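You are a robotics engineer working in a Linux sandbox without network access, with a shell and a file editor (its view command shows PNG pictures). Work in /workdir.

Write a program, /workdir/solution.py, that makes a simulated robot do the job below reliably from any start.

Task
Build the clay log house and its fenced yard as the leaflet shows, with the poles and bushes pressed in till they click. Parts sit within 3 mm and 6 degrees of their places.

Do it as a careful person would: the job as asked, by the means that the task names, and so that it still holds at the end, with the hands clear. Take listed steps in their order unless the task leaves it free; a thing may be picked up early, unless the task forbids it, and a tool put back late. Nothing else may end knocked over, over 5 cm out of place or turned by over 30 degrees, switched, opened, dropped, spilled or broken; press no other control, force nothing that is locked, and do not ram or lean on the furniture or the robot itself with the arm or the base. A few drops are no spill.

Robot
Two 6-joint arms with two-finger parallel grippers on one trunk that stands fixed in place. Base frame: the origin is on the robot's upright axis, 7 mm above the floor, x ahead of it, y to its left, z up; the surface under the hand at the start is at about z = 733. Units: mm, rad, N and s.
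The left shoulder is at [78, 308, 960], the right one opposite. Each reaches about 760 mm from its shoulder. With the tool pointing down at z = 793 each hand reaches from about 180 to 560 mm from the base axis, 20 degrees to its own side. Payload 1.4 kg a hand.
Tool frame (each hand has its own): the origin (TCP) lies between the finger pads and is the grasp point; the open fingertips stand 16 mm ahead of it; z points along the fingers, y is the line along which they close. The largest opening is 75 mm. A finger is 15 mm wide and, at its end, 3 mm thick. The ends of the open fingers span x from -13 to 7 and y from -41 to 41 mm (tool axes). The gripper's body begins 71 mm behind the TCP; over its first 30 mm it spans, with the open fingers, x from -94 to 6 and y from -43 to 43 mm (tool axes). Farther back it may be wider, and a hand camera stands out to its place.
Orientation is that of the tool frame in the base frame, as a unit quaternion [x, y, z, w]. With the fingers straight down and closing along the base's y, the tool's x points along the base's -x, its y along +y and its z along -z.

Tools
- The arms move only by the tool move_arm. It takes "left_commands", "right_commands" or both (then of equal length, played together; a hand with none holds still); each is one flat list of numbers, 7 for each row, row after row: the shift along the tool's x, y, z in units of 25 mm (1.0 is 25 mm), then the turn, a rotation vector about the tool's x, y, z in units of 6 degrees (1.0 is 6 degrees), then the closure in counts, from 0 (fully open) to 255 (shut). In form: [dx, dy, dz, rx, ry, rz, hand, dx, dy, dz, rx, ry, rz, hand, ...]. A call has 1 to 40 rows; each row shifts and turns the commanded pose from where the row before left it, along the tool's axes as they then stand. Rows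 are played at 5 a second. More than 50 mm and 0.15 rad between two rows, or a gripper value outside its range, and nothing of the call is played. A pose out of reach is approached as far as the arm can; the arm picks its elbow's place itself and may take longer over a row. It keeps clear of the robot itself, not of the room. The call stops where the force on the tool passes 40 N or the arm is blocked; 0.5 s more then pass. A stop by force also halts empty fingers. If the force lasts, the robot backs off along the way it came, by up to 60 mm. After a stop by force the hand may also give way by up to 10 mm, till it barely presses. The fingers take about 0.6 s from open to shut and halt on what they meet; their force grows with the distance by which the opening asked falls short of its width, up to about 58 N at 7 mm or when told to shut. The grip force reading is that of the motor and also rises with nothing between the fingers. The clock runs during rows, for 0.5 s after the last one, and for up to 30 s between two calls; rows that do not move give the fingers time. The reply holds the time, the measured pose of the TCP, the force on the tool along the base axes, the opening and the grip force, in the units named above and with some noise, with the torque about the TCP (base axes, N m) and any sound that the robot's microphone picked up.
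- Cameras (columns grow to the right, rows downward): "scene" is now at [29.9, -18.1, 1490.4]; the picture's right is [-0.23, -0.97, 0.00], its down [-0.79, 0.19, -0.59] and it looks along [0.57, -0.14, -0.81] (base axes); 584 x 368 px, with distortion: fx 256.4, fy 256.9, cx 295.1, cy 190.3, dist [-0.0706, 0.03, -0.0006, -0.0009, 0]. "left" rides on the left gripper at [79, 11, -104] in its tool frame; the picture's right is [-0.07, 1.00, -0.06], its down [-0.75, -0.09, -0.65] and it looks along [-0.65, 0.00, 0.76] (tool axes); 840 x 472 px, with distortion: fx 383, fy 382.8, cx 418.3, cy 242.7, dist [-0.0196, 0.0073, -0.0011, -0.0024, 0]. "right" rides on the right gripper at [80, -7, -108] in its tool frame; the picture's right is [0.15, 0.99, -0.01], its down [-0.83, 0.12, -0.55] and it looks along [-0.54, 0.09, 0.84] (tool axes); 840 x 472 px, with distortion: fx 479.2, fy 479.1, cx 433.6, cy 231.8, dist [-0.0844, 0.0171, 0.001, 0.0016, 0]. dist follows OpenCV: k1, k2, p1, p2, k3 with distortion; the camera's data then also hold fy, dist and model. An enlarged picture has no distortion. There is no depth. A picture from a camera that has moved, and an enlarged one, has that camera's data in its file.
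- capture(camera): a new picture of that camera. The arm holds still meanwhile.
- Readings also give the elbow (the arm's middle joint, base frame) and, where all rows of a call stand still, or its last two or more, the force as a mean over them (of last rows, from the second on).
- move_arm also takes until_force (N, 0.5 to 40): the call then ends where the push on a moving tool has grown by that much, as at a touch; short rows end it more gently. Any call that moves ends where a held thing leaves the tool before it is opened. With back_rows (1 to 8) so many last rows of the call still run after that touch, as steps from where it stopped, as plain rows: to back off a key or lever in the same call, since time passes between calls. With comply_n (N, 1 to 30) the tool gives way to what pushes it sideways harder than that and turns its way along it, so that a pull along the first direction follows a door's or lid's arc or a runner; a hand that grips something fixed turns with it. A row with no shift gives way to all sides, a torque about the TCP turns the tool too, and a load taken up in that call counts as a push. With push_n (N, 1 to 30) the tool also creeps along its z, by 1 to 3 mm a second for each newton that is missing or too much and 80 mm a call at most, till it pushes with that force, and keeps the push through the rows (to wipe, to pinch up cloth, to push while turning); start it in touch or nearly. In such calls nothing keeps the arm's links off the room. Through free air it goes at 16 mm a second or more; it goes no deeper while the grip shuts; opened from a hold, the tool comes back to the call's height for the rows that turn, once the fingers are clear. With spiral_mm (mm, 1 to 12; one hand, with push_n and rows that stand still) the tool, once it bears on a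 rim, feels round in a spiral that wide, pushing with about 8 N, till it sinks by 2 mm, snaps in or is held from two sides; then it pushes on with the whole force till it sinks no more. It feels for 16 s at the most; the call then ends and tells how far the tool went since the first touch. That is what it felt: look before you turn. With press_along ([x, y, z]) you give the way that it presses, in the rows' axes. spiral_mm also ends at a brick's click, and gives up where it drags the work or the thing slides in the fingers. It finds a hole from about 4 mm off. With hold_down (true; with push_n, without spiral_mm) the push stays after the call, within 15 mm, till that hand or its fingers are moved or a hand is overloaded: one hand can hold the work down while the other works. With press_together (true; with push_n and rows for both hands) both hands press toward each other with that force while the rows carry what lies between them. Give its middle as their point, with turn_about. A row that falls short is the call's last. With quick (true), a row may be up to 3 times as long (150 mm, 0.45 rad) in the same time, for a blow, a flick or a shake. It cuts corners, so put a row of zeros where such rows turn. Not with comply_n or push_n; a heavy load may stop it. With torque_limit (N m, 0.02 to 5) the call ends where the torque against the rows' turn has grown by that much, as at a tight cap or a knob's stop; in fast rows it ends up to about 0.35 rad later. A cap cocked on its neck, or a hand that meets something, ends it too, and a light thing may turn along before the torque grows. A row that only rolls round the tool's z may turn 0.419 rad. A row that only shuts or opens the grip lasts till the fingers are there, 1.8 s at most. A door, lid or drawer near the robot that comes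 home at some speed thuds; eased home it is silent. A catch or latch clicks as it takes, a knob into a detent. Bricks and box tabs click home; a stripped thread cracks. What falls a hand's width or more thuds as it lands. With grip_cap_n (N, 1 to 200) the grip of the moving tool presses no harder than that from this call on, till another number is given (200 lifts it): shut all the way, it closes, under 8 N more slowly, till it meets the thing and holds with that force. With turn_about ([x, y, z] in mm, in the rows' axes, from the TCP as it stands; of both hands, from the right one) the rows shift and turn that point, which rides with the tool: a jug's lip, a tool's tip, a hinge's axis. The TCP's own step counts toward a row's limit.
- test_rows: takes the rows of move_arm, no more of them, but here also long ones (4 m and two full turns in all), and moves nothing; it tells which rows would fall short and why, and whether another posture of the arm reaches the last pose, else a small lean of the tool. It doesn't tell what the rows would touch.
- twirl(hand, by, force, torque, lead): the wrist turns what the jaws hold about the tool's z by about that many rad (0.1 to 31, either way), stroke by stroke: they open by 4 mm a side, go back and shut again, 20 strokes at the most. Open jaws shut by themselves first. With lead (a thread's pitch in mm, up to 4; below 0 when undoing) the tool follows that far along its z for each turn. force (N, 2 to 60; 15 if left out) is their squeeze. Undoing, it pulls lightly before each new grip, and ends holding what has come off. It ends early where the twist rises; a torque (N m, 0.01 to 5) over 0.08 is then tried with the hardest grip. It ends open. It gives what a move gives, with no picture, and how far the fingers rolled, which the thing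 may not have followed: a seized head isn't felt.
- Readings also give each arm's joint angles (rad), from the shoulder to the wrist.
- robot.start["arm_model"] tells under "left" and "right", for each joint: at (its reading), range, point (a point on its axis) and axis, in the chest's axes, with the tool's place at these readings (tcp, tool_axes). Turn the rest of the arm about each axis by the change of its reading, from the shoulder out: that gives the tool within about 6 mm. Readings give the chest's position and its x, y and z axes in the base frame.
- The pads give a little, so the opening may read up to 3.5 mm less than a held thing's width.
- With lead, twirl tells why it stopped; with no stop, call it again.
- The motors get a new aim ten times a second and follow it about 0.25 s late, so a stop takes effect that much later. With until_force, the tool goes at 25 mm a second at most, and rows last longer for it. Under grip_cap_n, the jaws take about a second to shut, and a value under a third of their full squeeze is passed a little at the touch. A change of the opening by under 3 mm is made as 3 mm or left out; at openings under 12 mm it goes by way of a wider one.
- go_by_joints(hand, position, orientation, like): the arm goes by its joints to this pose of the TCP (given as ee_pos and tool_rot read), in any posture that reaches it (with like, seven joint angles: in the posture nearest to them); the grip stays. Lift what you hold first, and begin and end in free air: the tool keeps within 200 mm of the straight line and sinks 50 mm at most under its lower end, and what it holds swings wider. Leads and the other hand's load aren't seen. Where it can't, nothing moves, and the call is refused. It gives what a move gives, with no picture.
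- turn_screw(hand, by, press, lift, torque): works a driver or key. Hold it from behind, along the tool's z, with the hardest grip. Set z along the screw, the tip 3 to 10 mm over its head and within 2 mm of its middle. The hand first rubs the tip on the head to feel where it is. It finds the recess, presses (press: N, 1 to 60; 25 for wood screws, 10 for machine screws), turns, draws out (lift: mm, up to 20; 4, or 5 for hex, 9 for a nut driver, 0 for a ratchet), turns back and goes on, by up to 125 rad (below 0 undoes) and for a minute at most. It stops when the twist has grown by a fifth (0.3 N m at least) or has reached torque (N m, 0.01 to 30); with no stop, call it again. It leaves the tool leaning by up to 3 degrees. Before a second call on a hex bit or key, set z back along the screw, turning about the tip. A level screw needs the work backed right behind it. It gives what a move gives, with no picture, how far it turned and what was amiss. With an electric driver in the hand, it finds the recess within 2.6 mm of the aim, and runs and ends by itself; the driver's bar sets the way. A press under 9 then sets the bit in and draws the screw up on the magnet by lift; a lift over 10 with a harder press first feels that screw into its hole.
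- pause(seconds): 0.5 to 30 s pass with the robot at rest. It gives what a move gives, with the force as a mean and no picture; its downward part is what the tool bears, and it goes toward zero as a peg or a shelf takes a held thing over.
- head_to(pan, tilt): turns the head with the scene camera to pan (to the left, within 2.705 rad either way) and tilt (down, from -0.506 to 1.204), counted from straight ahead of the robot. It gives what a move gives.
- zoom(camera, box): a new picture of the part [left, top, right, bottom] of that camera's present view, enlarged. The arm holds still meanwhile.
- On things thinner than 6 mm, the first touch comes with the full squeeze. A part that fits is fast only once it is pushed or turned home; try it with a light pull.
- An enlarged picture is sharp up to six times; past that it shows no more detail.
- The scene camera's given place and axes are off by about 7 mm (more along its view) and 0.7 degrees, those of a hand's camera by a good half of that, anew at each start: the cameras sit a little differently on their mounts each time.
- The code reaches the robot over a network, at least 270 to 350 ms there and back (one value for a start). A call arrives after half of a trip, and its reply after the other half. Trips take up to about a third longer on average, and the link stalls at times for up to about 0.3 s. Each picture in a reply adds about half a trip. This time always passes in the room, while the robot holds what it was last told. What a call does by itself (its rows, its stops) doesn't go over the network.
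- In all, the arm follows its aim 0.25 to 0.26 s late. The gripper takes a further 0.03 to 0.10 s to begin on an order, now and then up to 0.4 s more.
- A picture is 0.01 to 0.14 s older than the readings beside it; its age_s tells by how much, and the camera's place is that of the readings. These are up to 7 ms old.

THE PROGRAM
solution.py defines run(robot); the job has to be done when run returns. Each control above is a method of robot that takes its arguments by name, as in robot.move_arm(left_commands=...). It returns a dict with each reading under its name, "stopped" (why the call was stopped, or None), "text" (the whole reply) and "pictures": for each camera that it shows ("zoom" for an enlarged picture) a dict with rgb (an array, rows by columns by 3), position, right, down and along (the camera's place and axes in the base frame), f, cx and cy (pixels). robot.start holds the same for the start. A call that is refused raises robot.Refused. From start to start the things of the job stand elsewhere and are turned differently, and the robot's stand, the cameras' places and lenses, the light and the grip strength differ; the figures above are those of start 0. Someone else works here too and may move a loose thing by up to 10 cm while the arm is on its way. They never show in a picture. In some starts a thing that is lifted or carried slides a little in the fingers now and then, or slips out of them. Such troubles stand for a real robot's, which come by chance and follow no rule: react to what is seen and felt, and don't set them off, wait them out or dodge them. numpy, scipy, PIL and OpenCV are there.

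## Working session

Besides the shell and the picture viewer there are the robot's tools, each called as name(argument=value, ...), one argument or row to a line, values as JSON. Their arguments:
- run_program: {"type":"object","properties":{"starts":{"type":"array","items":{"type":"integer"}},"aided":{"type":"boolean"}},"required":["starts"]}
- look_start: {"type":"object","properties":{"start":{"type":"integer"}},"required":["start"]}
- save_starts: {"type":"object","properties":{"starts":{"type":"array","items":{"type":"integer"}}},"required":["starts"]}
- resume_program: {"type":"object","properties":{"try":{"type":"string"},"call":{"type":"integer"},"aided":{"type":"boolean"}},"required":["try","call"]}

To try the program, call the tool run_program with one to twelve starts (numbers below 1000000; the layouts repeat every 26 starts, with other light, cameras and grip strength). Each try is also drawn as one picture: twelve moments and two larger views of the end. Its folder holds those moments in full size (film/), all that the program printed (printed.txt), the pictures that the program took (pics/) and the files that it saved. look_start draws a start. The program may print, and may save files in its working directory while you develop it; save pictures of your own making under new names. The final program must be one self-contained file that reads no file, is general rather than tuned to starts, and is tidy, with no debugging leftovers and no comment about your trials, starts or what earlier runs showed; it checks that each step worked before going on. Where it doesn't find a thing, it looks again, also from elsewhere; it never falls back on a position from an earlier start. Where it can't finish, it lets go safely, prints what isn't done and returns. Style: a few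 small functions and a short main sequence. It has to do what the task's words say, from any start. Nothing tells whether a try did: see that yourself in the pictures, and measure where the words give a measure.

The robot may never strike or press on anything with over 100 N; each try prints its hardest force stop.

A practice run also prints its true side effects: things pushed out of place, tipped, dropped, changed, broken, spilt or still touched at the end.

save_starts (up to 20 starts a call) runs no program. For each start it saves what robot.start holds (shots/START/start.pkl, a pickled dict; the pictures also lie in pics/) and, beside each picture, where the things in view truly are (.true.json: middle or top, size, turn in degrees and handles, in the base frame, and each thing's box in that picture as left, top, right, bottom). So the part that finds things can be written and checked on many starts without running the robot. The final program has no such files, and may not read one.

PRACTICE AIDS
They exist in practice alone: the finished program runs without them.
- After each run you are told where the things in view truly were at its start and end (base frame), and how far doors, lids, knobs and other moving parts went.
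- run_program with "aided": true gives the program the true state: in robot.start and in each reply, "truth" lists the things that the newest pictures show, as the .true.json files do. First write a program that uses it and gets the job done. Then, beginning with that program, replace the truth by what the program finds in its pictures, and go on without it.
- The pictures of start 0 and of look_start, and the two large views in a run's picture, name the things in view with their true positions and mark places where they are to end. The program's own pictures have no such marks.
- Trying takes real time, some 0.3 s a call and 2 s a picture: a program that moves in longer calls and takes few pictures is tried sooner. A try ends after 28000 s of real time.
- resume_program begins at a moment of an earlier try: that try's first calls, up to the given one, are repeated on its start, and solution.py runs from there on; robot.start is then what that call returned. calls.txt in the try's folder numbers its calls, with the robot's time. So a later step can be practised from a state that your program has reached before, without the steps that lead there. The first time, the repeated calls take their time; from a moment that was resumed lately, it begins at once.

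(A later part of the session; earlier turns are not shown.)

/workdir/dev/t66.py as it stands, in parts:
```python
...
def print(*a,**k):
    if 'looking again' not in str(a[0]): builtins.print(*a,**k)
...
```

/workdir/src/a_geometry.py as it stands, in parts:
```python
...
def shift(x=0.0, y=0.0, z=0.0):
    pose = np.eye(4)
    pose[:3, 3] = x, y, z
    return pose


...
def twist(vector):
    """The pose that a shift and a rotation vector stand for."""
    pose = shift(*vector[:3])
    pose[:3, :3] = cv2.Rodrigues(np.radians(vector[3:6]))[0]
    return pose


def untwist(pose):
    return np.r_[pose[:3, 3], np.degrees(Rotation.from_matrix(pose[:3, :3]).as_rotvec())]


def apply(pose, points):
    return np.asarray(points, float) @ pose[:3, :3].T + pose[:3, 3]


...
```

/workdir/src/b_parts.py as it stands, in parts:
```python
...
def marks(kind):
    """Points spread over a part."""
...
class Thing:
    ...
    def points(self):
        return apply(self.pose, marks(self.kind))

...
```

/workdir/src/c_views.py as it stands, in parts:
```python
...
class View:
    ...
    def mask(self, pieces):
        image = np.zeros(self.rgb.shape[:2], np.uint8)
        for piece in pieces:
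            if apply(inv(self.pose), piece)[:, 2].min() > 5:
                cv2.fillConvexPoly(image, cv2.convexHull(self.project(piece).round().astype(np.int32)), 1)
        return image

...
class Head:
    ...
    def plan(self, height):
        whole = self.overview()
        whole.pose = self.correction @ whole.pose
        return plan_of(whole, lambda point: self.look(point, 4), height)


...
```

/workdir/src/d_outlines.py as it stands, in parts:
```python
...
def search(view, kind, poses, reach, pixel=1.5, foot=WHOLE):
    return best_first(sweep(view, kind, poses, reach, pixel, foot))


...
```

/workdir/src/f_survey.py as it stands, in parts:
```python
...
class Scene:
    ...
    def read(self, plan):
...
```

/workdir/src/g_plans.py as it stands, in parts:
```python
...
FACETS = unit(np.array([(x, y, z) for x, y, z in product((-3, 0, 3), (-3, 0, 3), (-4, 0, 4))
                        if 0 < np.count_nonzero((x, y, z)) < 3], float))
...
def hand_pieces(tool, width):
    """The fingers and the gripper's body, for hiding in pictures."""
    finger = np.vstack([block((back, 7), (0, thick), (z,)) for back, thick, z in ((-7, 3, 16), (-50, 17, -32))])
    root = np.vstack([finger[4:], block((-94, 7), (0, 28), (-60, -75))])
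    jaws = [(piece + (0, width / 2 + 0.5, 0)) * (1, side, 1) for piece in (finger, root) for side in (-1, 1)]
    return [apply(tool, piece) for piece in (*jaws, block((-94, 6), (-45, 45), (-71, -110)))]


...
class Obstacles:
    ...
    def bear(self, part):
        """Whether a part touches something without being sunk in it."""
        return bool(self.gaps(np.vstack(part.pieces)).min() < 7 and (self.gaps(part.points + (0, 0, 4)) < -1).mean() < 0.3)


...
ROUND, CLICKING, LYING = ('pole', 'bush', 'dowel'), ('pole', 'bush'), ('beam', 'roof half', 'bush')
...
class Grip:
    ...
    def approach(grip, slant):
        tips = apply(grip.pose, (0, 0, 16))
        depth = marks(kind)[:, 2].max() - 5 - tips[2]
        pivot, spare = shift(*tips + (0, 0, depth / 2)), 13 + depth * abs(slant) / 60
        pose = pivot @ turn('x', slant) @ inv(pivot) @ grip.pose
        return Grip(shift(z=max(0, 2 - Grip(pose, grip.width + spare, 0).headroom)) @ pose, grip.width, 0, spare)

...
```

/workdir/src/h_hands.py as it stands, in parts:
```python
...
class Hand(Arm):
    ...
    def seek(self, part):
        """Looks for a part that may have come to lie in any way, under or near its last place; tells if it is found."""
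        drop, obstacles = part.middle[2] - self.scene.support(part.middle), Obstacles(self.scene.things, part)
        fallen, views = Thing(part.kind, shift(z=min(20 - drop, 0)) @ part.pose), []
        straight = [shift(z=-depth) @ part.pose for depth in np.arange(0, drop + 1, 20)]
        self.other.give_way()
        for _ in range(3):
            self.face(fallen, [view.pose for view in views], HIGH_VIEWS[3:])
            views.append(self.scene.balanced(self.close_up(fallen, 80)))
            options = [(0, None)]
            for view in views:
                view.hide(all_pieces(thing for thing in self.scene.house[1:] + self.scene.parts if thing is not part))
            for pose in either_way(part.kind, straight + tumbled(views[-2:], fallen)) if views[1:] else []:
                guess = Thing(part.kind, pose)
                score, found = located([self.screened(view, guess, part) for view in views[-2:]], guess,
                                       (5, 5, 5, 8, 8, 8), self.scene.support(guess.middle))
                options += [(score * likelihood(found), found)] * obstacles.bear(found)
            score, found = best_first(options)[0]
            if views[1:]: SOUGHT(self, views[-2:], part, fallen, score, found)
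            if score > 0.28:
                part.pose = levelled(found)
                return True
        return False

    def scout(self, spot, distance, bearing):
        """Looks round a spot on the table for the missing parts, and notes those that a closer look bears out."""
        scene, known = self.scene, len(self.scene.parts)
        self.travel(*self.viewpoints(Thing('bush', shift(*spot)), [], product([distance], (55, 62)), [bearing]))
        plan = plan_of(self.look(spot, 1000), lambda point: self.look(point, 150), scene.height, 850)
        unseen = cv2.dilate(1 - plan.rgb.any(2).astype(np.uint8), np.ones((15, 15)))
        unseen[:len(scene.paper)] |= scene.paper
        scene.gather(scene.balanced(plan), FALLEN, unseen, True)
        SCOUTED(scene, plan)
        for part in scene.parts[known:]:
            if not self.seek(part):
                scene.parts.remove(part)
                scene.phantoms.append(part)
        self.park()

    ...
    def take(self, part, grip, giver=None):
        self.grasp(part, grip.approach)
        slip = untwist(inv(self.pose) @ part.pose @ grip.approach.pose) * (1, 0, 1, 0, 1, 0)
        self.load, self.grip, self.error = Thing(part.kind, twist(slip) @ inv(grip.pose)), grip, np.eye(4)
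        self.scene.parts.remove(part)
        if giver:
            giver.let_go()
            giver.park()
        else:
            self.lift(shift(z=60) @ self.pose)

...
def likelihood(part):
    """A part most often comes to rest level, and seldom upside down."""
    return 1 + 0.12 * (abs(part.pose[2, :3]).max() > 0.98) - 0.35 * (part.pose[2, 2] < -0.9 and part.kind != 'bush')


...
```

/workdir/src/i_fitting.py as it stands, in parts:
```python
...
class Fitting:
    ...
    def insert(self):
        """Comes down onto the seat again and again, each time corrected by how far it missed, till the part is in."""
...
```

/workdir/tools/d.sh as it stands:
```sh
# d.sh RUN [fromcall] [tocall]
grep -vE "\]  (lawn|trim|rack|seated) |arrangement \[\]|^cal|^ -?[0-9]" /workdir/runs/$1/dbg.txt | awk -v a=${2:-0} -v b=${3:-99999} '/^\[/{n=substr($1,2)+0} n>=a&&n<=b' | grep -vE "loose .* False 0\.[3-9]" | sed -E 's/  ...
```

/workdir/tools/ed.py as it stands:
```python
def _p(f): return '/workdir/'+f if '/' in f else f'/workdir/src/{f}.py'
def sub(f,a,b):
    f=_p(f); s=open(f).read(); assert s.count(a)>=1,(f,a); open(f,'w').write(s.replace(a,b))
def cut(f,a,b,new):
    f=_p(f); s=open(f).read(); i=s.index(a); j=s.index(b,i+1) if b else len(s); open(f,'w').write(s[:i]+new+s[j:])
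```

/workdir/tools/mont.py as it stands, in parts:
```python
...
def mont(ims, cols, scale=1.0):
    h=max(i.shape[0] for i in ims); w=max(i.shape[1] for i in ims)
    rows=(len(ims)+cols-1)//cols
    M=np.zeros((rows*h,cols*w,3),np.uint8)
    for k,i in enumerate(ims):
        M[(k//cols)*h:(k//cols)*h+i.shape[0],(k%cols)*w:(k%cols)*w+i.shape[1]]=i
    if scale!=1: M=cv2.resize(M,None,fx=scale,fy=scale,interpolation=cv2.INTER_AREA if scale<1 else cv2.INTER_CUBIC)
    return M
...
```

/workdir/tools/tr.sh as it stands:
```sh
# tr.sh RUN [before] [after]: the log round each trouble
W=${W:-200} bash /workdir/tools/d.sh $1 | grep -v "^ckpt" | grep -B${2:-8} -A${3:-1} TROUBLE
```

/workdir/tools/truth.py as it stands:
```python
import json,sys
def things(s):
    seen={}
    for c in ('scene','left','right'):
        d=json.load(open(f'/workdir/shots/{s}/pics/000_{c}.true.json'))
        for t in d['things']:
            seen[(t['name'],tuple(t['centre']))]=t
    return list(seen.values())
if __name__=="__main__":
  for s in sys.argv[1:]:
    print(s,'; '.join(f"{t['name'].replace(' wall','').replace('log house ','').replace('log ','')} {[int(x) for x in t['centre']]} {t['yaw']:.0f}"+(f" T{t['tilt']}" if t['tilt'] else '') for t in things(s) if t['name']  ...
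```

```bash
cd /workdir && for r in 130 51 133; do echo "#### $r"; W=150 bash tools/tr.sh 057_start$r 9 3 | cut -c1-150; done
```

```text
#### 130
[751] located #62 beam 0.58 [5.7 3 -6 -1 -0.9 1 ] 0.31 0.65 0.65 0.65 
[758] gripped [-2.1 0.9 7.1 0.5 1.3 0.1] 9.0
[759] fetched beam right 2.48
[763] located #63 beam 0.47 [5.3 -0.9 -0.7 -0 9 0.1] 0.38 0.52 0.47 0.46 
[767] landed [-1 -0.1 -7.9 0.1 0 -0.1] [-0.5, 0.9, 1.0]
[770] landed [-0.4 0.2 -8.5 -0.1 0 0.2] [-0.3, 0.5, 2.2]
[771] pushed 5 [-1.8 0.1 -4.1 -0.1 0.7 0.2] [-1.2, -2.7, 4.6] []
[777] located #64 beam 0.59 [-5.8 0.2 0.2 -4 -0.1 -0.6] 0.58 0.70 0.70 0.70 
[780] located #65 beam 0.69 [-0.1 0.1 0.1 0 0 0.2] 0.69 0.69 0.69 0.69 
[780] TROUBLE Trouble('the beam has not stayed in its place') release < _release < place_part | 
[786] sought #66 beam 0.7 [404.5 8.8 844.8 -6.6 1.2 -20.2] 
[801] surveyed; missing [] wall [472 -10.]
[805] located #67 beam 0.64 [-1.9 -5.6 1.5 -0.1 -0.3 -0.2] 0.18 0.65 0.66 0.65 
[808] gripped [-0.2 0.4 0.4 0.1 0.4 0.1] 8.4
[809] fetched beam left 1.37
[813] located #68 beam 0.73 [-0.7 -0.3 1.3 -0 0.4 0 ] 0.74 0.74 0.74 0.74 
[817] landed [-0.5 0.4 -0.6 -0.1 0.3 0.1] [0.2, -1.5, 5.2]
[818] probed [-2.4 1 0.2 0.6 0.4 0.2] [1.0, -1.4, 8.3]
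[819] pushed 5 [-2.2 0.8 0.3 0.5 0.3 0.1] [1.7, -2.4, 6.8] []
[825] located #69 beam 0.66 [-2.4 -0.4 0.6 -0.1 0.1 -0.1] 0.67 0.67 0.67 0.67 
[828] located #70 beam 0.63 [-0 0.1 -0.1 -0.1 -0.1 -0 ] 0.63 0.63 0.63 0.63 
[828] TROUBLE Trouble('the beam has not stayed in its place') release < _release < place_part | 
[834] sought #71 beam 0.85 [405.5 3.3 849.5 -0.5 0.6 -19.8] 
[849] surveyed; missing [] wall [472 -10.]
[853] located #72 beam 0.7 [-2 -0.4 -1.1 0 -0.6 -0.5] 0.71 0.71 0.71 0.71 
--
[901] ===== roof half
[906] located #79 roof half 0.46 [3.2 -0.8 -3.3 -0.9 -1.1 -0 ] 0.27 0.47 0.47 0.48 
[906] located #80 roof half 0.25 [1.9 1 -3.6 1.5 0.3 0.3] 0.26 0.09 0.10 0.11 
[909] gripped [-2.1 0.8 -1.2 0.3 0.4 0 ] 11.2
[910] fetched roof half left 2.11
[923] located #81 roof half 0.45 [1.5 1.4 -1.7 0.3 0.1 -0 ] 0.42 0.46 0.40 0.46 
[923] located #82 roof half 0.15 [3.4 -0.8 -1.1 -1.3 -4.8 -0.4] 0.16 0.09 0.12 0.11 
[926] gripped [-0.4 0.2 -0 0.3 0.2 -0.1] 11.2
[927] fetched roof half left 0.53
[928] TROUBLE Trouble('stopped (left hand): the held thing left the tool; the commanded pose is now the measured one') heed < jump < travel < insert <
[938] sought #83 roof half 0.57 [499.9 190.6 750.4 -2.4 0.4 -116.9] 
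[953] surveyed; missing [] wall [472 -10.]
[957] located #84 roof half 0.4 [-2.6 -1.4 2.4 1.2 3.2 1.1] 0.42 0.41 0.41 0.42 
--
[976] landed [-1.3 0.3 -4.1 -0.1 0.1 -0.2] [-0.5, -0.3, 1.1]
[977] probed [-1.8 0.8 -0.9 0.4 0.3 -0.3] [3.1, -1.1, 7.6]
[978] pushed 5 [-1.5 1 -0.8 0.3 0.4 -0.1] [2.7, -1.8, 6.0] []
[986] located #88 roof half 0.46 [-0.8 1.6 0.7 1 -0.4 -1.4] 0.47 0.47 0.47 0.47 
[986] SEAT roof half 
[986] ===== back [('yard rack', (array([46.45, -68.13]), np.float64(1.0)))]
[986] ===== push yard rack [59.5 -4.7]
[998] hauled [59.5 -4.7] [56.6 -4.1 1.2 0.3 0.3 0.3] [-5.3, 0.5, 3.2]
[1005] ===== back [('yard rack', (array([0.38, -64.22]), np.float64(1.4999999999999858)))]
[1005] TROUBLE Stuck('the racks are not back in their places') put_racks_back | 
[1019] surveyed; missing [] wall [472 -10.]
[1019] ===== back [('yard rack', (array([0.05, -64.17]), np.float64(1.0)))]
[1019] ===== push yard rack [-5.6 -71.7]
#### 51
[732] probed [1 0.4 -1.7 -0.1 -0.9 -0.1] [-3.6, 0.9, 6.7]
[733] pushed 5 [0.1 -0.1 -2 0.1 0.1 -0.1] [-1.4, 1.0, 3.3] []
[739] located #56 gable 0.67 [0.1 0.2 -0.2 -0.1 0.2 -0.2] 0.67 0.49 0.67 0.67 
[739] SEAT gable 
[739] ===== beam
[745] located #57 beam 0.65 [1.4 4.7 -7.2 1.2 1.5 0 ] 0.32 0.75 0.74 0.74 
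[753] gripped [-1.8 0.8 5 0.4 0.9 0.1] 8.6
[754] ===== pass right [430 0 970 -21 -36.5 115.6]
[759] located #58 beam 0.18 [2.8 -5.2 5.9 0 0.6 -4.1] 0.03 0.08 0.19 0.08 
[759] TROUBLE Lost('the beam is not where it was') examine < hand_over < onward_hold < place_part | 
[778] surveyed; missing [] wall [570 -2.7]
[778] ===== pass right [430 0 970 -21 -36.5 115.6]
[783] located #59 beam 0.16 [1.7 -5.3 4.3 0.1 0.9 -5 ] 0.02 0.16 0.17 0.16 
[783] TROUBLE Lost('the beam is not where it was') examine < hand_over < onward_hold < place_part | 
[799] sought #60 beam 0.79 [419.2 -224.9 744.3 0.1 0 -60.1] 
[814] surveyed; missing [] wall [570 -2.7]
[814] ===== nudge beam [-47 -17.1]
#### 133
[687] located #55 gable 0.6 [0.4 -0 1.7 0.5 -0.2 0.2] 0.60 0.41 0.60 0.46 
[689] landed [1 -0.1 -3.6 -0.7 0 -0.2] [-0.3, -0.2, 1.9]
[690] probed [2 2 -2.1 -0.5 -0.6 -0.4] [-1.6, 1.9, 8.2]
[691] pushed 5 [2.6 1.4 -1.6 0.2 -0.4 -0.1] [-2.0, 1.0, 5.0] []
[697] located #56 gable 0.62 [0.4 0.8 -0.2 1.1 0.3 -0.2] 0.62 0.60 0.62 0.62 
[697] SEAT gable 
[697] ===== beam
[702] located #57 beam 0.62 [-6 0.4 -4.8 1 0.9 0.4] 0.63 0.66 0.66 0.66 
[713] gripped [4 -0.9 3.6 0.1 -1.1 0.2] 8.4
[714] TROUBLE Trouble('stopped in row 6 (right hand): the held thing left the tool; the commanded pose is now the measured one') heed < play < slide <
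[724] sought #58 beam 0.61 [290.3 -348 735.9 0.1 -0.2 -90.2] 
[739] surveyed; missing [] wall [680 6.4]
[743] located #59 beam 0.54 [-9.8 -1.9 -0.8 -0 0 -0.1] 0.47 0.57 0.10 0.57 
[750] gripped [1.1 9.7 18.4 5.3 -0.1 -2 ] 0.0
[750] TROUBLE Lost('the fingers miss the beam') grasp < take < fetch < place_part | 
[759] sought #60 beam 0.71 [365.3 -352.1 752.5 -0.7 -0.3 -147.3] 
[774] surveyed; missing [] wall [680 6.4]
[778] located #61 beam 0.7 [-1 0.8 0.5 0.1 -0.1 -0.1] 0.70 0.70 0.70 0.70 
```

```bash
cd /workdir && python3 - <<'E'
import cv2,numpy as np,sys
sys.path.insert(0,'tools'); from mont import mont
ims=[cv2.imread(f'runs/057_start{s}/o{n:03d}.jpg') for s,n in ((130,62),(51,57),(133,57),(133,59))]
cv2.imwrite('v/a.png',mont(ims,1,0.7))
E
```

```text
(no output)
```

View /workdir/v/a.png

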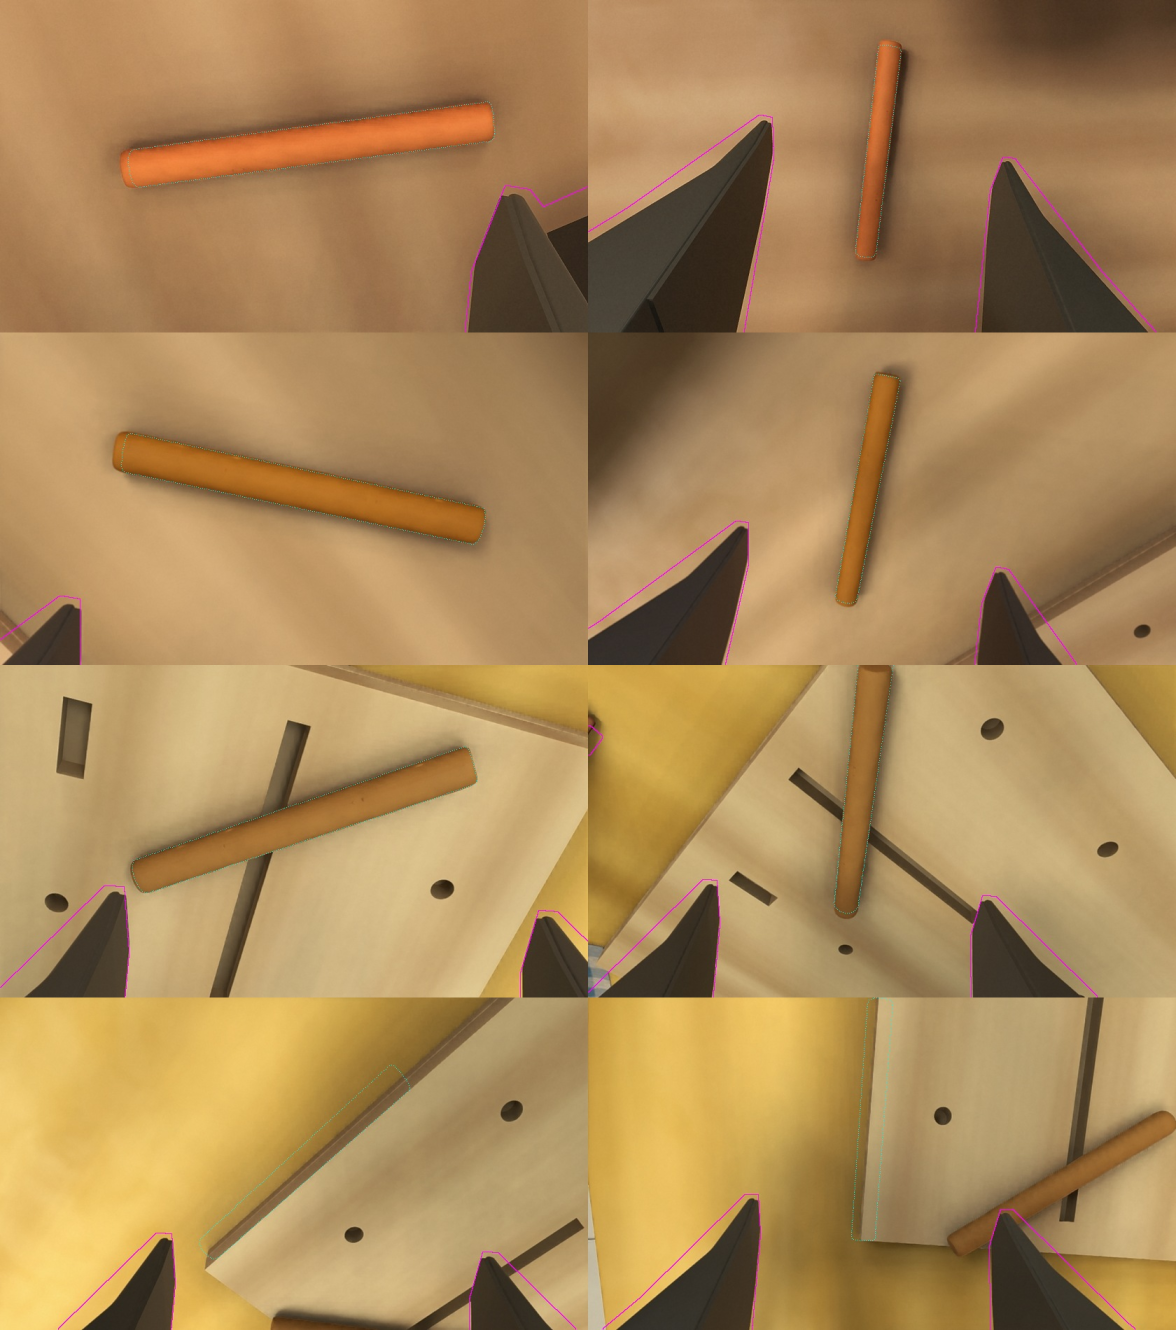

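```bash
cd /workdir && python3 - <<'E'
import cv2,numpy as np,sys
sys.path.insert(0,'tools'); from mont import mont
ims=[cv2.imread(f'runs/057_start{s}/o{n:03d}.jpg') for s,n in ((51,58),(51,59),(133,58))]
cv2.imwrite('v/a.png',mont(ims,1,0.7))
E
cat src/i_fitting.py; W=150 bash tools/d.sh 057_start51 814 900 | head -30
```

```text
# ---------------------------------------------------------------- fitting parts

ENTRIES = {  # heights over the seat: where a part comes between others, where it has to be in line; its leading point
    'lower side wall': (60, 60, (0, 0, 0)), 'window wall': (24, 24, (0, 0, 0)), 'gable': (18, 6, (0, 0, 18)),
    'plain end wall': (33, 33, (0, 0, 27)), 'doorway wall': (33, 33, (0, 0, 27)), 'door': (8, 8, (10, 0, -8)),
    'short fence': (8, 8, (0, 0, -8)), 'long fence': (8, 8, (0, 0, -8)), 'pole': (7, 7, (0, 0, -7)),
    'bush': (7, 7, (0, 0, -7)), 'beam': (7, 6, (0, 0, 0)), 'roof half': (16, 6.5, (0, 0, 25))}
DOOR_CANT = shift(x=-3) @ turn('y', 14)  # the door's corner on the camera's side goes into the slot first


class Fitting:
    """One hand sets its load into a seat, while the other watches."""

    def __init__(self, hand, seat):
        self.hand, self.seat, self.kind = hand, seat, hand.load.kind
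        self.stands = []  # from where the other hand has looked
        self.tip = turn('z', 180 * (hand.load.pose[0, 0] < 0)) @ shift(*ENTRIES[self.kind][2])

    def bad_grip(self, words):
        """Notes that the part is not held as planned, so that it is taken anew."""
        self.hand.grip = self.hand.true_grip
        return Trouble(f'the {self.kind} {words}')

    def views(self, thing, anew):
        """More and more pictures of a thing: the hand's own, then the other's from one side after another."""
        hand, watcher, views = self.hand, self.hand.other, []
        for number, looker in enumerate((hand, watcher, watcher, watcher)):
            if number > (0 if anew else 1):
                watcher.face(thing(), [view.pose for view in views] + self.stands[-2:], LOW_VIEWS)
                self.stands.append(watcher.pose @ watcher.mount)
            view = looker.lawn_view(thing())
            if view:
                views.append(looker.screened(view, thing()))
            if view and views[1:] or number == 3 and len(views) == 1:
                yield views

    def sight(self, thing, spread, anew):
        """Where the part is, beside the lawn."""
        options = [(0, None)]
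        for views in self.views(thing, anew):
            options.append(located(views, thing(), spread, self.hand.scene.lawn.pose[2, 3]))
            if options[-1][0] > 0.45:
                break
        score, found = best_first(options)[0]
        if score < 0.2:
            raise Lost(f'the {self.kind} is not made out')
        return found.pose

    def measure(self):
        """Looks how the load lies in the fingers."""
        hand = self.hand
        spread = (3, 3, 4, 4, 4, 0.1) if self.kind in ROUND else (4, 1.5, 4, 1.5, 4, 1.5)
        if self.kind == 'bush':
            bush = Thing('bush', hand.pose @ hand.load.pose)
            bush = located([hand.close_up(bush)], bush, spread, 0)[1]
            hand.load.pose = inv(hand.pose) @ bush.pose
            hand.lawn_view(hand.held)
        else:
            pose = self.sight(lambda: hand.held, spread, True)
            hand.load.pose = inv(hand.tool) @ pose
        cost = awkwardness(hand, None, self.seat, hand.hold.grip, Obstacles(hand.scene.things, give=1))
        if cost == np.inf or self.kind in CLICKING and hand.true_grip.headroom < 1.3:
            raise self.bad_grip('has slid too far in the fingers')

    @property
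    def height(self):
        return (self.hand.held.pose - self.seat)[2, 3]

    def press(self, leeway):
        """Pushes the load home; tells whether it got there."""
        hand = self.hand
        if self.height > 12:
            hand.slide(hand.holding(shift(z=10) @ self.seat), 10)
            if self.height > 20:
                raise Trouble(f'something is in the way of the {self.kind}')
        for force in (10, 18, 26, 32, 37) if self.kind in CLICKING else (5, 10, 15):
            hand.slide(hand.holding(self.seat), 10, (0, 0, -force))
            DBG(' pushed', force, untwist(inv(self.seat) @ hand.held.pose), hand.reply[hand.name + '_wrist_force'], SOUND(hand.reply))
            if hand.clicks if self.kind in CLICKING else self.height < 1.8 + leeway - force / 8:
                return True
        return False

    def enter(self):
        """Feels whether the load has found its way in."""
        hand, depth = self.hand, ENTRIES[self.kind][1] - 4.5
        if self.kind == 'door':
            hand.slide(hand.holding(shift(z=5) @ self.seat), 5, 3 * (self.seat @ self.tip)[:3, 0] - (0, 0, 4))
        if self.height > depth:
            hand.slide(shift(z=-2) @ hand.pose, 5, (0, 0, -7))
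            DBG(' probed', untwist(inv(self.seat) @ hand.held.pose), hand.reply[hand.name + '_wrist_force'])
        return self.height < depth

    def offset(self, attempt):
        """How far beside the seat to try: with a roof half away from the other one, with pegs and holes in a spiral."""
        if self.kind == 'roof half':
            return self.seat[:3, 0] * min(0.5 + 0.7 * attempt, 3)
        return apply(turn('z', 137.5 * attempt), (0.5 * max(0, attempt - 2) ** 0.5, 0, 0)) * (self.kind != 'beam')

    def insert(self):
        """Comes down onto the seat again and again, each time corrected by how far it missed, till the part is in."""
        hand, tip, (clear, entry, _) = self.hand, self.tip, ENTRIES[self.kind]
        goal = shift(z=entry) @ self.seat @ tip @ (DOOR_CANT if self.kind == 'door' else np.eye(4))
        hand.travel(hand.holding(shift(z=clear - entry + 30) @ goal @ inv(tip)))
        self.measure()
        aim = shift(z=clear - entry + 5) @ goal
        hand.stroke(hand.holding(aim @ inv(tip)), 16)
        trim, balks = difference(aim, hand.held.pose @ tip), 0
        DBG(' trim', trim)
        for attempt in range(14):
            spot = shift(*self.offset(attempt)) @ goal
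            trim[:2], hand.clicks = trim[:2].clip(-10, 10), 0
            hand.stroke(hand.holding(nudged(shift(z=-8) @ spot, trim) @ inv(tip)), clear - entry + 24)
            miss = difference(spot, hand.held.pose @ tip)
            DBG(' landed', untwist(inv(goal) @ hand.held.pose @ tip), hand.reply[hand.name + '_wrist_force'])
            in_line = self.kind != 'beam' or abs(miss[:3] @ goal[:3, 0]) < 0.6 + attempt / 10
            entered = in_line and norm(miss[:2]) < 4 and self.enter()
            if entered and self.press(attempt / 12):
                return
            balks += bool(entered and self.kind in CLICKING or norm(miss[:2]) > 8)
            trim += miss * (0.7, 0.7, 0, 0, 0, 0.7)
            hand.slide(shift(z=max(5, clear + 12 - self.height)) @ hand.pose, 8)
            if balks == 4:
                break
            if attempt % 2:
                self.measure()
        raise self.bad_grip('does not go in')

    def release(self):
        """Lets go, and looks whether the part has stayed in its place, unless it has clicked in."""
        scene = self.hand.scene
        part = scene.latest = Thing(self.kind, self.seat)
        scene.parts.append(part)
        self.hand.let_go()
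        for anew in (False, True):
            if self.kind not in CLICKING:
                part.pose = self.sight(lambda: part, (2, 2, 2, 2, 2, 2), anew)
            off = (part.middle - Thing(self.kind, self.seat).middle) @ self.seat[:3, :3]
            if norm(off * (1, 0.7, 1)) < 2.3 and norm(difference(part.pose, self.seat)[3:]) < 5:
                return scene.parts.remove(part)
        raise Trouble(f'the {self.kind} has not stayed in its place')

[814] surveyed; missing [] wall [570 -2.7]
[814] ===== nudge beam [-47 -17.1]
[832] sought #61 beam 0.73 [369.7 -248 743.1 0.8 0.2 121.2] 
[836] located #62 beam 0.75 [-3.4 1.8 2.5 -0 -2.2 2.3] 0.77 0.77 0.37 0.77 
[844] gripped [-0 -2.2 3 -1.1 -0.5 0.1] 8.8
[845] ===== pass right [430 0 970 29.8 -22.9 -72.5]
[853] located #63 beam 0.66 [-1.1 -0.6 3.2 -0 2.4 0.4] 0.57 0.63 0.67 0.67 
[859] gripped [1.3 -1.1 1.2 0 -0.2 0.2] 8.4
[865] fetched beam left 3.24
[875] located #64 beam 0.7 [-0.6 0.1 0.6 0 0.4 -0.3] 0.70 0.70 0.70 
[879] landed [-1.4 -1.6 -6.5 -0.3 -0 -0.2] [-0.1, -0.4, 1.4]
[882] landed [0.3 -0.3 -6.4 -0.4 0.1 -0 ] [-1.6, -0.3, 1.5]
[883] pushed 5 [-1 0.1 -1.2 -0 0.5 -0.1] [-3.9, -0.7, 1.6] []
[895] located #65 beam 0.68 [-0.5 -0.7 0 0.1 -0.1 -0 ] 0.68 0.68 0.68 0.68 
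[895] SEAT beam 
ckpt 895
[895] ===== roof half
```

View /workdir/v/a.png

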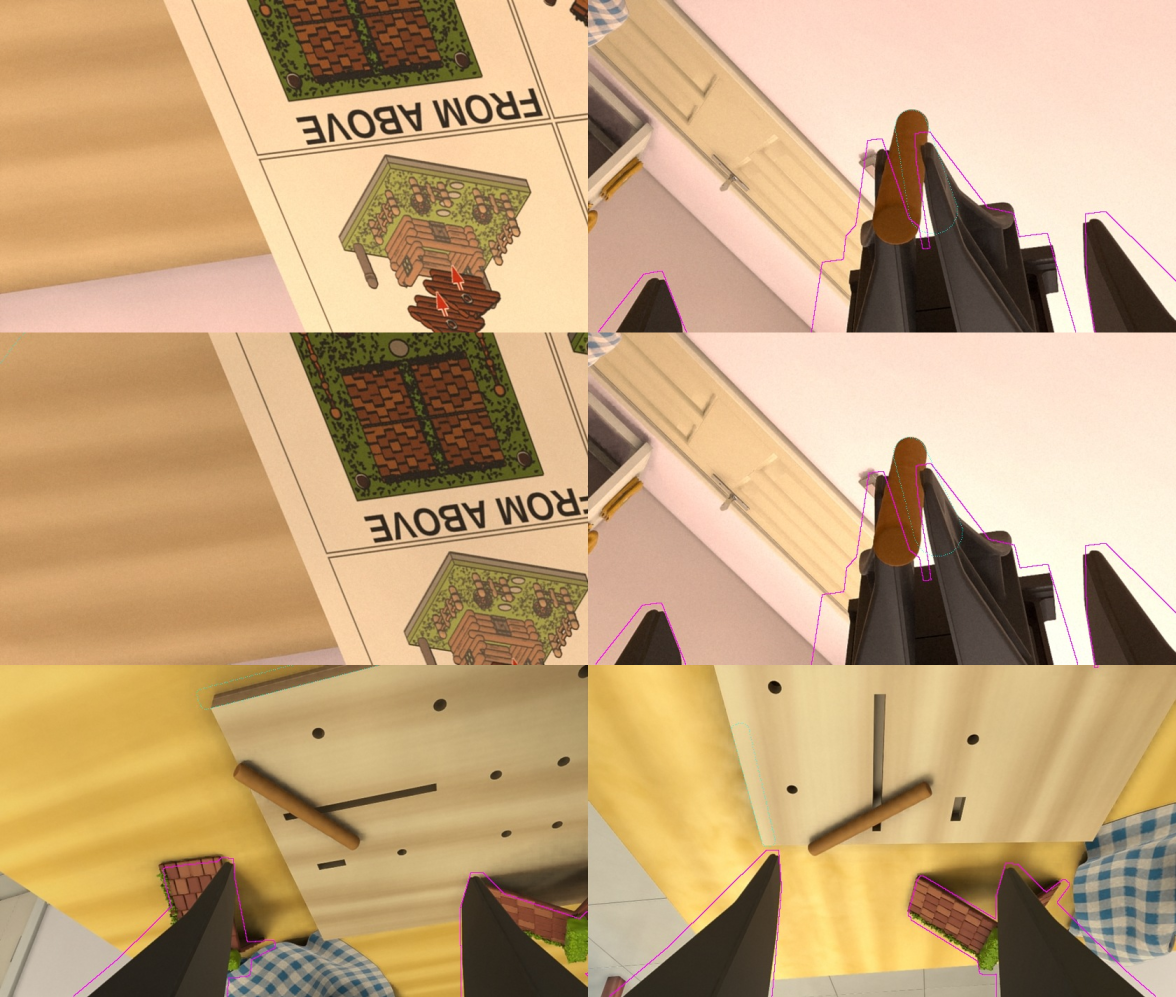

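```bash
cd /workdir && python3 - <<'E'
exec(open('tools/ed.py').read())
sub('h_hands',"""                options += [(score * likelihood(found), found)] * obstacles.bear(found)
""","""                if obstacles.bear(found) and norm(found.middle - fallen.middle) < 170:
                    options.append((score * likelihood(found), found))
""")
sub('h_hands',"""        unseen = cv2.dilate(1 - plan.rgb.any(2).astype(np.uint8), np.ones((15, 15)))
""","""        shown = plan.rgb.any(2) & (plan.mask([spot + FACETS * (300, 300, 0)]) > plan.mask(hand_pieces(self.pose, self.width)))
        unseen = cv2.dilate(1 - shown.astype(np.uint8), np.ones((15, 15)))
""")
sub('h_hands',"""        slip = untwist(inv(self.pose) @ part.pose @ grip.approach.pose) * (1, 0, 1, 0, 1, 0)
""","""        goal = part.pose @ grip.approach.pose
        if apply(goal, (0, 0, 16))[2] < part.points[:, 2].min() + 8:  # the ground under the part may stop the fingers
            goal = shift(z=max(0, (self.pose - goal)[2, 3] - 1.5)) @ goal
        slip = untwist(inv(self.pose) @ goal) * (1, 0, 1, 0, 1, 0)
""")
E
W=150 bash tools/d.sh 057_start50 | awk '/===== door$/{f=1} f' | head -32; ls runs/057_start50/film; cat runs/057_start50/printed.txt | head -30
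```

```text
[252] ===== door
[259] located #11 door 0.61 [4.8 -4.2 -3.8 -1 0.7 0.7] 0.18 0.64 0.34 0.65 
[263] gripped [-0.9 0.2 0.1 0 0.2 0.1] 5.2
[264] fetched door right 0.42
[270] located #12 door 0.55 [0.5 0 -0.1 -0.2 -1.2 0.3] 0.55 0.55 0.55 0.55 
[274] landed [-0.2 0.5 -4.1 0.1 0.2 -0.1] [0.0, -0.6, 4.8]
[276] pushed 5 [-1.5 1.4 -0 0.1 0.3 0.1] [-2.2, -3.3, 3.9] []
[282] located #13 door 0.47 [-0.4 -2.1 -0.3 3.7 -0.1 -0.1] 0.25 0.49 0.50 0.49 
[282] SEAT door 
ckpt 282
[282] ===== doorway wall
[287] located #14 doorway wall 0.75 [4.8 2.8 1 -1.7 -0.9 -0.1] 0.76 0.76 0.76 0.76 
[291] gripped [-1.4 -0.8 -0.7 -0.2 0.2 0.1] 9.9
[292] fetched doorway wall left 1.88
[298] located #15 doorway wall 0.64 [0.9 0.1 0.8 0.3 -0.4 -0.2] 0.65 0.15 0.65 0.64 
[302] landed [-0 -0.3 -7.8 0.2 -0.2 0 ] [-0.7, -0.2, 0.9]
[304] pushed 5 [-0.8 -1.2 -0.3 -0.3 0.3 0 ] [0.9, -0.8, 8.6] []
[310] located #16 doorway wall 0.55 [0 -0.8 0.4 -1 -0.3 -0.4] 0.56 0.55 0.56 0.54 
[310] SEAT doorway wall 
ckpt 310
[310] ===== plain end wall
[318] located #17 plain end wall 0.75 [3.3 2.4 0.7 -1 -0.5 -0.1] 0.76 0.76 0.76 0.76 
[323] gripped [0.1 0.7 -0.9 0.1 -0.1 0.1] 9.9
[324] fetched plain end wall left 0.09
[330] located #18 plain end wall 0.72 [1.5 0.1 -0.3 0.5 -0.7 -0.3] 0.72 0.08 0.72 0.16 
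[334] landed [-1.1 -1.3 -0.1 -0 -0.4 0 ] [1.1, -0.9, 6.5]
[335] probed [1.8 0.3 32.2 -0.1 0.2 0 ] [-2.8, 2.1, 8.0]
[338] landed [0.3 0.1 -8.4 0.5 -0.1 -0.1] [-0.4, 0.0, 1.5]
[340] pushed 5 [-0.6 -2 -0.5 -0.7 0.1 -0.1] [-1.2, -0.2, 7.4] []
[346] located #19 plain end wall 0.69 [-0.6 -0.7 -0.1 -0.8 -0.1 -0.1] 0.69 0.69 0.69 0.69 
[346] SEAT plain end wall 
ckpt 346
00_0s.png
01_35s.png
02_72s.png
03_138s.png
04_199s.png
05_276s.png
06_441s.png
07_607s.png
08_788s.png
09_921s.png
10_1076s.png
11_1246s.png
the racks are not back in their places; looking again
real s 2272 cpu 180
```

```bash
cd /workdir && cat tools/stat.py; python3 tools/stat.py 057 | cut -c1-200 | head -40; python3 - <<'E'
import glob,re,numpy as np
np.set_printoptions(precision=1,suppress=True,linewidth=200)
rows=[]
for f in sorted(glob.glob('runs/05[0-7]*/dbg.txt')):
    L=open(f).read().split('\n')
    for i,l in enumerate(L):
        if 'SEAT door ' in l:
            loc=next(x for x in L[i::-1] if 'located' in x); p=next(x for x in L[i::-1] if 'pushed' in x); la=next(x for x in L[i::-1] if 'landed' in x)
            g=lambda x:np.array(re.findall(r'\] .*?\[(.*?)\]',x)[0].split(),float)
            v=g(loc); print(f.split('/')[1],'mid y %.1f'%(v[1]-9*np.radians(v[3])),v,'pushed',g(p)[:3],'landed',g(la)[:3])
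E
```

```text
import re,sys,glob,collections,numpy as np
L=collections.defaultdict(list); T=collections.defaultdict(list)
for d in sorted(sum((glob.glob(f'/workdir/runs/{r}_*') for r in sys.argv[1:]),[])):
    kind=None;n=0;last=None
    for l in list(open(d+'/dbg.txt'))+['[0 0s] ===== back']:
        m=re.match(r'\[\d+ \d+s\] ===== (.*)',l)
        if m and not re.match('pass|drag|aside|push|nudge',m[1]):
            if kind: L[kind].append(n); T[kind].append(last)
            kind=None if m[1].startswith('back') else m[1].strip(); n=0
        if ' landed' in l: n+=1
        m=re.search(r'located.* true\[(.*?)\] yaw (\S+) tilt (\d+)',l)
        if m: last=[*map(float,m[1].split()),float(m[2]),float(m[3])]
        elif 'located' in l: last=None
for k in L:
    t=np.array([x for x in T[k] if x and abs(np.array(x[:3])).max()<20] or [[0]*5])
    print(k,L[k],'max|true|',abs(t).max(0))
lower side wall [3, 1, 1, 1, 1, 1, 1, 1, 1, 1, 1, 1, 1, 2, 1, 1, 1, 1, 2, 2, 1, 2, 1, 2] max|true| [0 0 0 0 0]
door [1, 1, 1, 1, 1, 3, 1, 1, 1, 2, 1, 1] max|true| [0 0 0 0 0]
doorway wall [2, 1, 1, 1, 1, 1, 1, 1, 1, 1, 1, 1] max|true| [0 0 0 0 0]
plain end wall [3, 1, 2, 1, 1, 1, 1, 4, 4, 1, 2, 1] max|true| [0 0 0 0 0]
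short fence [1, 1, 3, 1, 1, 1, 2, 1, 1, 1, 1, 1, 1, 2, 1, 1, 1, 3, 1, 2, 1, 1, 1, 1] max|true| [0 0 0 0 0]
long fence [1, 2, 1, 1, 1, 1, 1, 1, 1, 1, 1, 1, 2, 1, 1, 1, 1, 2, 1, 1, 1, 1, 1, 1] max|true| [0 0 0 0 0]
bush [1, 3, 1, 1, 1, 1, 1, 1, 1, 2, 1, 1, 1, 1, 3, 1, 2, 1, 1, 1, 1, 1, 1, 1] max|true| [0 0 0 0 0]
pole [3, 1, 3, 1, 2, 2, 1, 3, 1, 1, 1, 1, 1, 1, 1, 1, 1, 2, 2, 1, 3, 1, 1, 3] max|true| [0 0 0 0 0]
window wall [2, 1, 1, 1, 1, 1, 2, 1, 1, 1, 1, 1, 2, 2, 1, 11, 1, 2, 2, 3, 1, 1, 1, 3] max|true| [0 0 0 0 0]
gable [1, 3, 2, 3, 2, 1, 1, 1, 1, 1, 3, 3, 3, 3, 1, 3, 1, 2, 1, 1, 1, 1, 2, 2] max|true| [0 0 0 0 0]
beam [4, 2, 2, 2, 1, 2, 1, 3, 1, 3, 2, 2] max|true| [0 0 0 0 0]
roof half [1, 1, 1, 1, 1, 2, 1, 1, 1, 1, 1, 1, 1, 1, 1, 0, 1, 1, 1, 1, 1, 1, 1, 1] max|true| [0 0 0 0 0]
050_start79 mid y -0.1 [-0.  -0.3 -0.4 -1.1 -0.   0.4] pushed [ 0.2  2.  -0. ] landed [ 1.3 -0.2 -4.3]
050_start81 mid y 0.7 [ 0.3  0.9 -0.7  1.3 -0.  -0.2] pushed [1.2 1.1 0.7] landed [ 0.9 -0.5 -3.7]
050_start82 mid y 0.4 [ 0.   0.4 -0.7 -0.3  0.  -0.2] pushed [-1.9  0.8 -0.4] landed [ 1.1 -0.6 -4.5]
050_start85 mid y 0.1 [-0.3  0.1 -0.5 -0.3  0.   0.3] pushed [-1.2  2.1  0.7] landed [ 0.2  0.3 -3.8]
050_start89 mid y 0.9 [ 0.3  1.3 -0.4  2.4  0.  -0.4] pushed [2.1 0.8 0.3] landed [-1.1 -1.4 -3.7]
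050_start91 mid y -0.8 [-0.7 -1.1 -0.3 -1.9 -0.   0.1] pushed [-1.4  0.9  0.7] landed [-0.8 -0.3 -3.5]
050_start92 mid y -0.2 [-0.2 -0.2 -0.4  0.1  0.2  0.2] pushed [-0.5  1.   0.8] landed [ 0.3  0.6 -3.3]
050_start97 mid y -0.1 [-0.8 -0.1 -0.5 -0.2 -0.1 -0.1] pushed [-2.   0.3  0.7] landed [-0.4  0.6 -3. ]
051_start104 mid y -0.2 [ 0.4 -0.3 -0.8 -0.5  0.  -0.1] pushed [-1.2 -0.7  0.7] landed [ 0.2 -0.3 -3.4]
051_start107 mid y 0.2 [-0.5  0.2 -0.3 -0.2 -0.1  0.8] pushed [-1.3  0.6 -0.1] landed [-0.8  1.  -3.8]
051_start108 mid y 0.7 [ 0.2  0.8 -0.7  0.5 -0.  -0.2] pushed [-2.1  0.2 -0.1] landed [-1.7  0.3 -4. ]
051_start115 mid y -0.2 [ 0.2 -0.2 -0.7  0.1  0.1  0. ] pushed [ 0.6 -1.2  0.4] landed [ 2.3 -0.4 -3.5]
051_start117 mid y -0.5 [-0.3 -0.5 -0.5  0.  -0.   0.6] pushed [-1.6  0.1  0.8] landed [ 1.1  0.5 -3.6]
051_start118 mid y -0.3 [-0.6 -0.3 -0.4 -0.1 -0.1 -0.8] pushed [-0.9 -0.7  0.8] landed [-1.  -0.3 -3. ]
051_start20 mid y 0.3 [-0.4  0.3 -0.3  0.3 -0.   0.8] pushed [-0.3  1.4  0.1] landed [ 0.1  0.5 -4.2]
051_start21 mid y -0.2 [ 0.2 -0.4 -0.7 -1.1  0.2  0.1] pushed [-0.6 -0.9 -0.6] landed [ 0.5  0.  -4.7]
051_start22 mid y 0.1 [-0.2  0.1 -0.4 -0.  -0.2  0.5] pushed [-3.3  1.5 -0.6] landed [-0.5  0.5 -4.8]
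051_start23 mid y -0.3 [ 0.8 -0.3 -0.5  0.1  0.1  0.1] pushed [ 1.4  0.1 -0.5] landed [ 1.5 -0.2 -3.8]
051_start24 mid y 0.6 [-0.2  0.9 -0.7  1.6 -0.2  0. ] pushed [1.1 1.6 0.7] landed [ 0.6  0.5 -3.3]
051_start25 mid y 0.3 [ 0.2  0.2 -0.8 -0.5  0.1  0.4] pushed [-0.1  1.5  0.1] landed [ 1.1 -0.1 -3.2]
057_start130 mid y -0.4 [ 0.3 -0.5 -0.8 -0.7 -0.  -0.1] pushed [ 0.4 -1.   0.9] landed [-0.  -0.5 -3.4]
057_start133 mid y 0.6 [ 0.3  0.6 -1.   0.1 -0.  -0.3] pushed [0.4 1.8 0.4] landed [-0.1  0.3 -3.3]
057_start134 mid y 0.5 [ 0.   0.6 -0.7  0.6  0.1  0.4] pushed [-0.6  0.8 -0.4] landed [ 3.7 -0.2 -7.1]
057_start139 mid y 0.1 [-0.5  0.1 -0.5  0.3  0.1  0.2] pushed [-0.7  1.7  0.1] landed [-0.7  0.5 -3.9]
057_start141 mid y 0.2 [ 1.2  0.1 -0.7 -0.6  0.3  0.2] pushed [-0.9  0.8  0.6] landed [ 1.1  1.4 -3.2]
057_start149 mid y -0.0 [-0.3 -0.1 -0.5 -0.5 -0.   0.9] pushed [-1.6  1.1  0.3] landed [ 0.6 -0.1 -4.7]
057_start46 mid y 0.5 [-0.1  0.9 -0.3  2.3  0.1  0.1] pushed [-0.2  1.2  0.8] landed [ 0.8  0.4 -3.8]
057_start47 mid y 0.4 [ 0.4  0.5 -0.6  0.5  0.1  0.3] pushed [-0.5  1.4  0.3] landed [-0.1  0.2 -4.4]
057_start48 mid y 0.1 [-0.4  0.1 -0.6 -0.1 -0.   0.5] pushed [-1.3  1.5  0.3] landed [-0.1  1.  -3.9]
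057_start49 mid y -0.2 [-0.9 -0.2 -0.5 -0.1 -0.2 -0.2] pushed [-1.4 -0.9  0.3] landed [ 0.9 -0.8 -3.6]
057_start50 mid y -2.7 [-0.4 -2.1 -0.3  3.7 -0.1 -0.1] pushed [-1.5  1.4 -0. ] landed [-0.2  0.5 -4.1]
057_start51 mid y 0.2 [-0.  -0.  -0.6 -1.2  0.2  0.1] pushed [-0.2  1.4  0.2] landed [ 0.6 -0.1 -3.2]
```

```bash
cd /workdir && python3 - <<'E'
import glob,re,numpy as np,collections
exec(open('dev/env.py').read())
np.set_printoptions(precision=1,suppress=True,linewidth=200)
R=collections.defaultdict(list)
for f in sorted(glob.glob('runs/05[0-7]*/dbg.txt')):
    L=open(f).read().split('\n')
    for i,l in enumerate(L):
        m=re.search(r'SEAT ([a-z ]+?) (true|$)',l)
        if m and m[1] not in CLICKING:
            locs=[]
            for x in L[i::-1]:
                if 'pushed' in x: break
                if 'located' in x: locs.append(x)
            g=lambda x:np.array(re.findall(r'\] .*?\[(.*?)\]',x)[0].split(),float)
            T=np.eye(4)
            for x in locs[::-1]: T=T@twist(g(x))
            c=marks(m[1]).mean(0); R[m[1]].append(np.r_[apply(T,c)-c,norm(untwist(T)[3:])])
for k,v in R.items():
    v=np.array(v); print(k,len(v),'mean',v.mean(0),'sd',v.std(0),'top |y|',np.sort(abs(v[:,1]))[-4:],'top norm',np.sort(norm(v[:,:3],axis=1))[-5:],'top deg',np.sort(v[:,3])[-3:])
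E
```

```text
lower side wall 64 mean [ 0.  -0.  -0.   0.6] sd [0.4 0.5 0.1 0.4] top |y| [0.7 0.8 0.8 0.8] top norm [0.9 0.9 0.9 0.9 1. ] top deg [1.5 1.7 2.1]
door 32 mean [-0.1  0.  -0.6  0.9] sd [0.5 0.6 0.2 0.8] top |y| [0.7 0.8 0.9 2.7] top norm [1.1 1.1 1.2 1.4 2.7] top deg [2.3 2.4 3.7]
doorway wall 31 mean [ 0.1 -0.   0.2  0.7] sd [0.4 0.4 0.2 0.4] top |y| [0.7 0.7 0.8 0.9] top norm [0.8 0.8 0.9 0.9 1. ] top deg [1.5 1.7 2.2]
plain end wall 31 mean [-0.  -0.   0.2  0.9] sd [0.5 0.7 0.3 1.5] top |y| [0.6 0.7 1.  2.8] top norm [0.9 0.9 0.9 1.1 3.5] top deg [1.8 2.9 8.5]
short fence 62 mean [0.  0.1 0.6 0.6] sd [0.3 0.2 0.2 0.3] top |y| [0.4 0.4 0.4 0.4] top norm [1.  1.  1.1 1.2 1.2] top deg [1.1 1.2 1.6]
long fence 62 mean [-0.  -0.   0.6  0.6] sd [0.3 0.3 0.2 0.4] top |y| [0.5 0.5 0.5 0.5] top norm [1.1 1.1 1.4 1.5 1.5] top deg [1.5 1.5 2. ]
window wall 61 mean [-0.1 -0.1  0.2  1. ] sd [0.4 0.4 0.3 0.8] top |y| [0.7 0.8 0.8 1. ] top norm [0.9 0.9 1.  1.  1.1] top deg [3.1 3.6 3.9]
gable 60 mean [ 0.1  0.1 -0.1  0.7] sd [0.4 0.6 0.3 0.4] top |y| [1.  1.1 1.3 1.4] top norm [1.2 1.3 1.4 1.5 1.7] top deg [1.4 1.8 2.7]
beam 30 mean [-0.1 -0.1  0.4  0.4] sd [0.7 0.7 0.3 0.2] top |y| [1.  1.1 1.1 1.2] top norm [1.4 1.4 1.4 1.5 2.3] top deg [0.6 0.7 0.9]
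roof half 59 mean [-0.2 -0.4  0.2  1.5] sd [1.1 1.6 0.5 0.6] top |y| [3.4 3.7 4.  4.8] top norm [4.1 4.2 4.2 4.5 5.5] top deg [2.8 3.  3.2]
```

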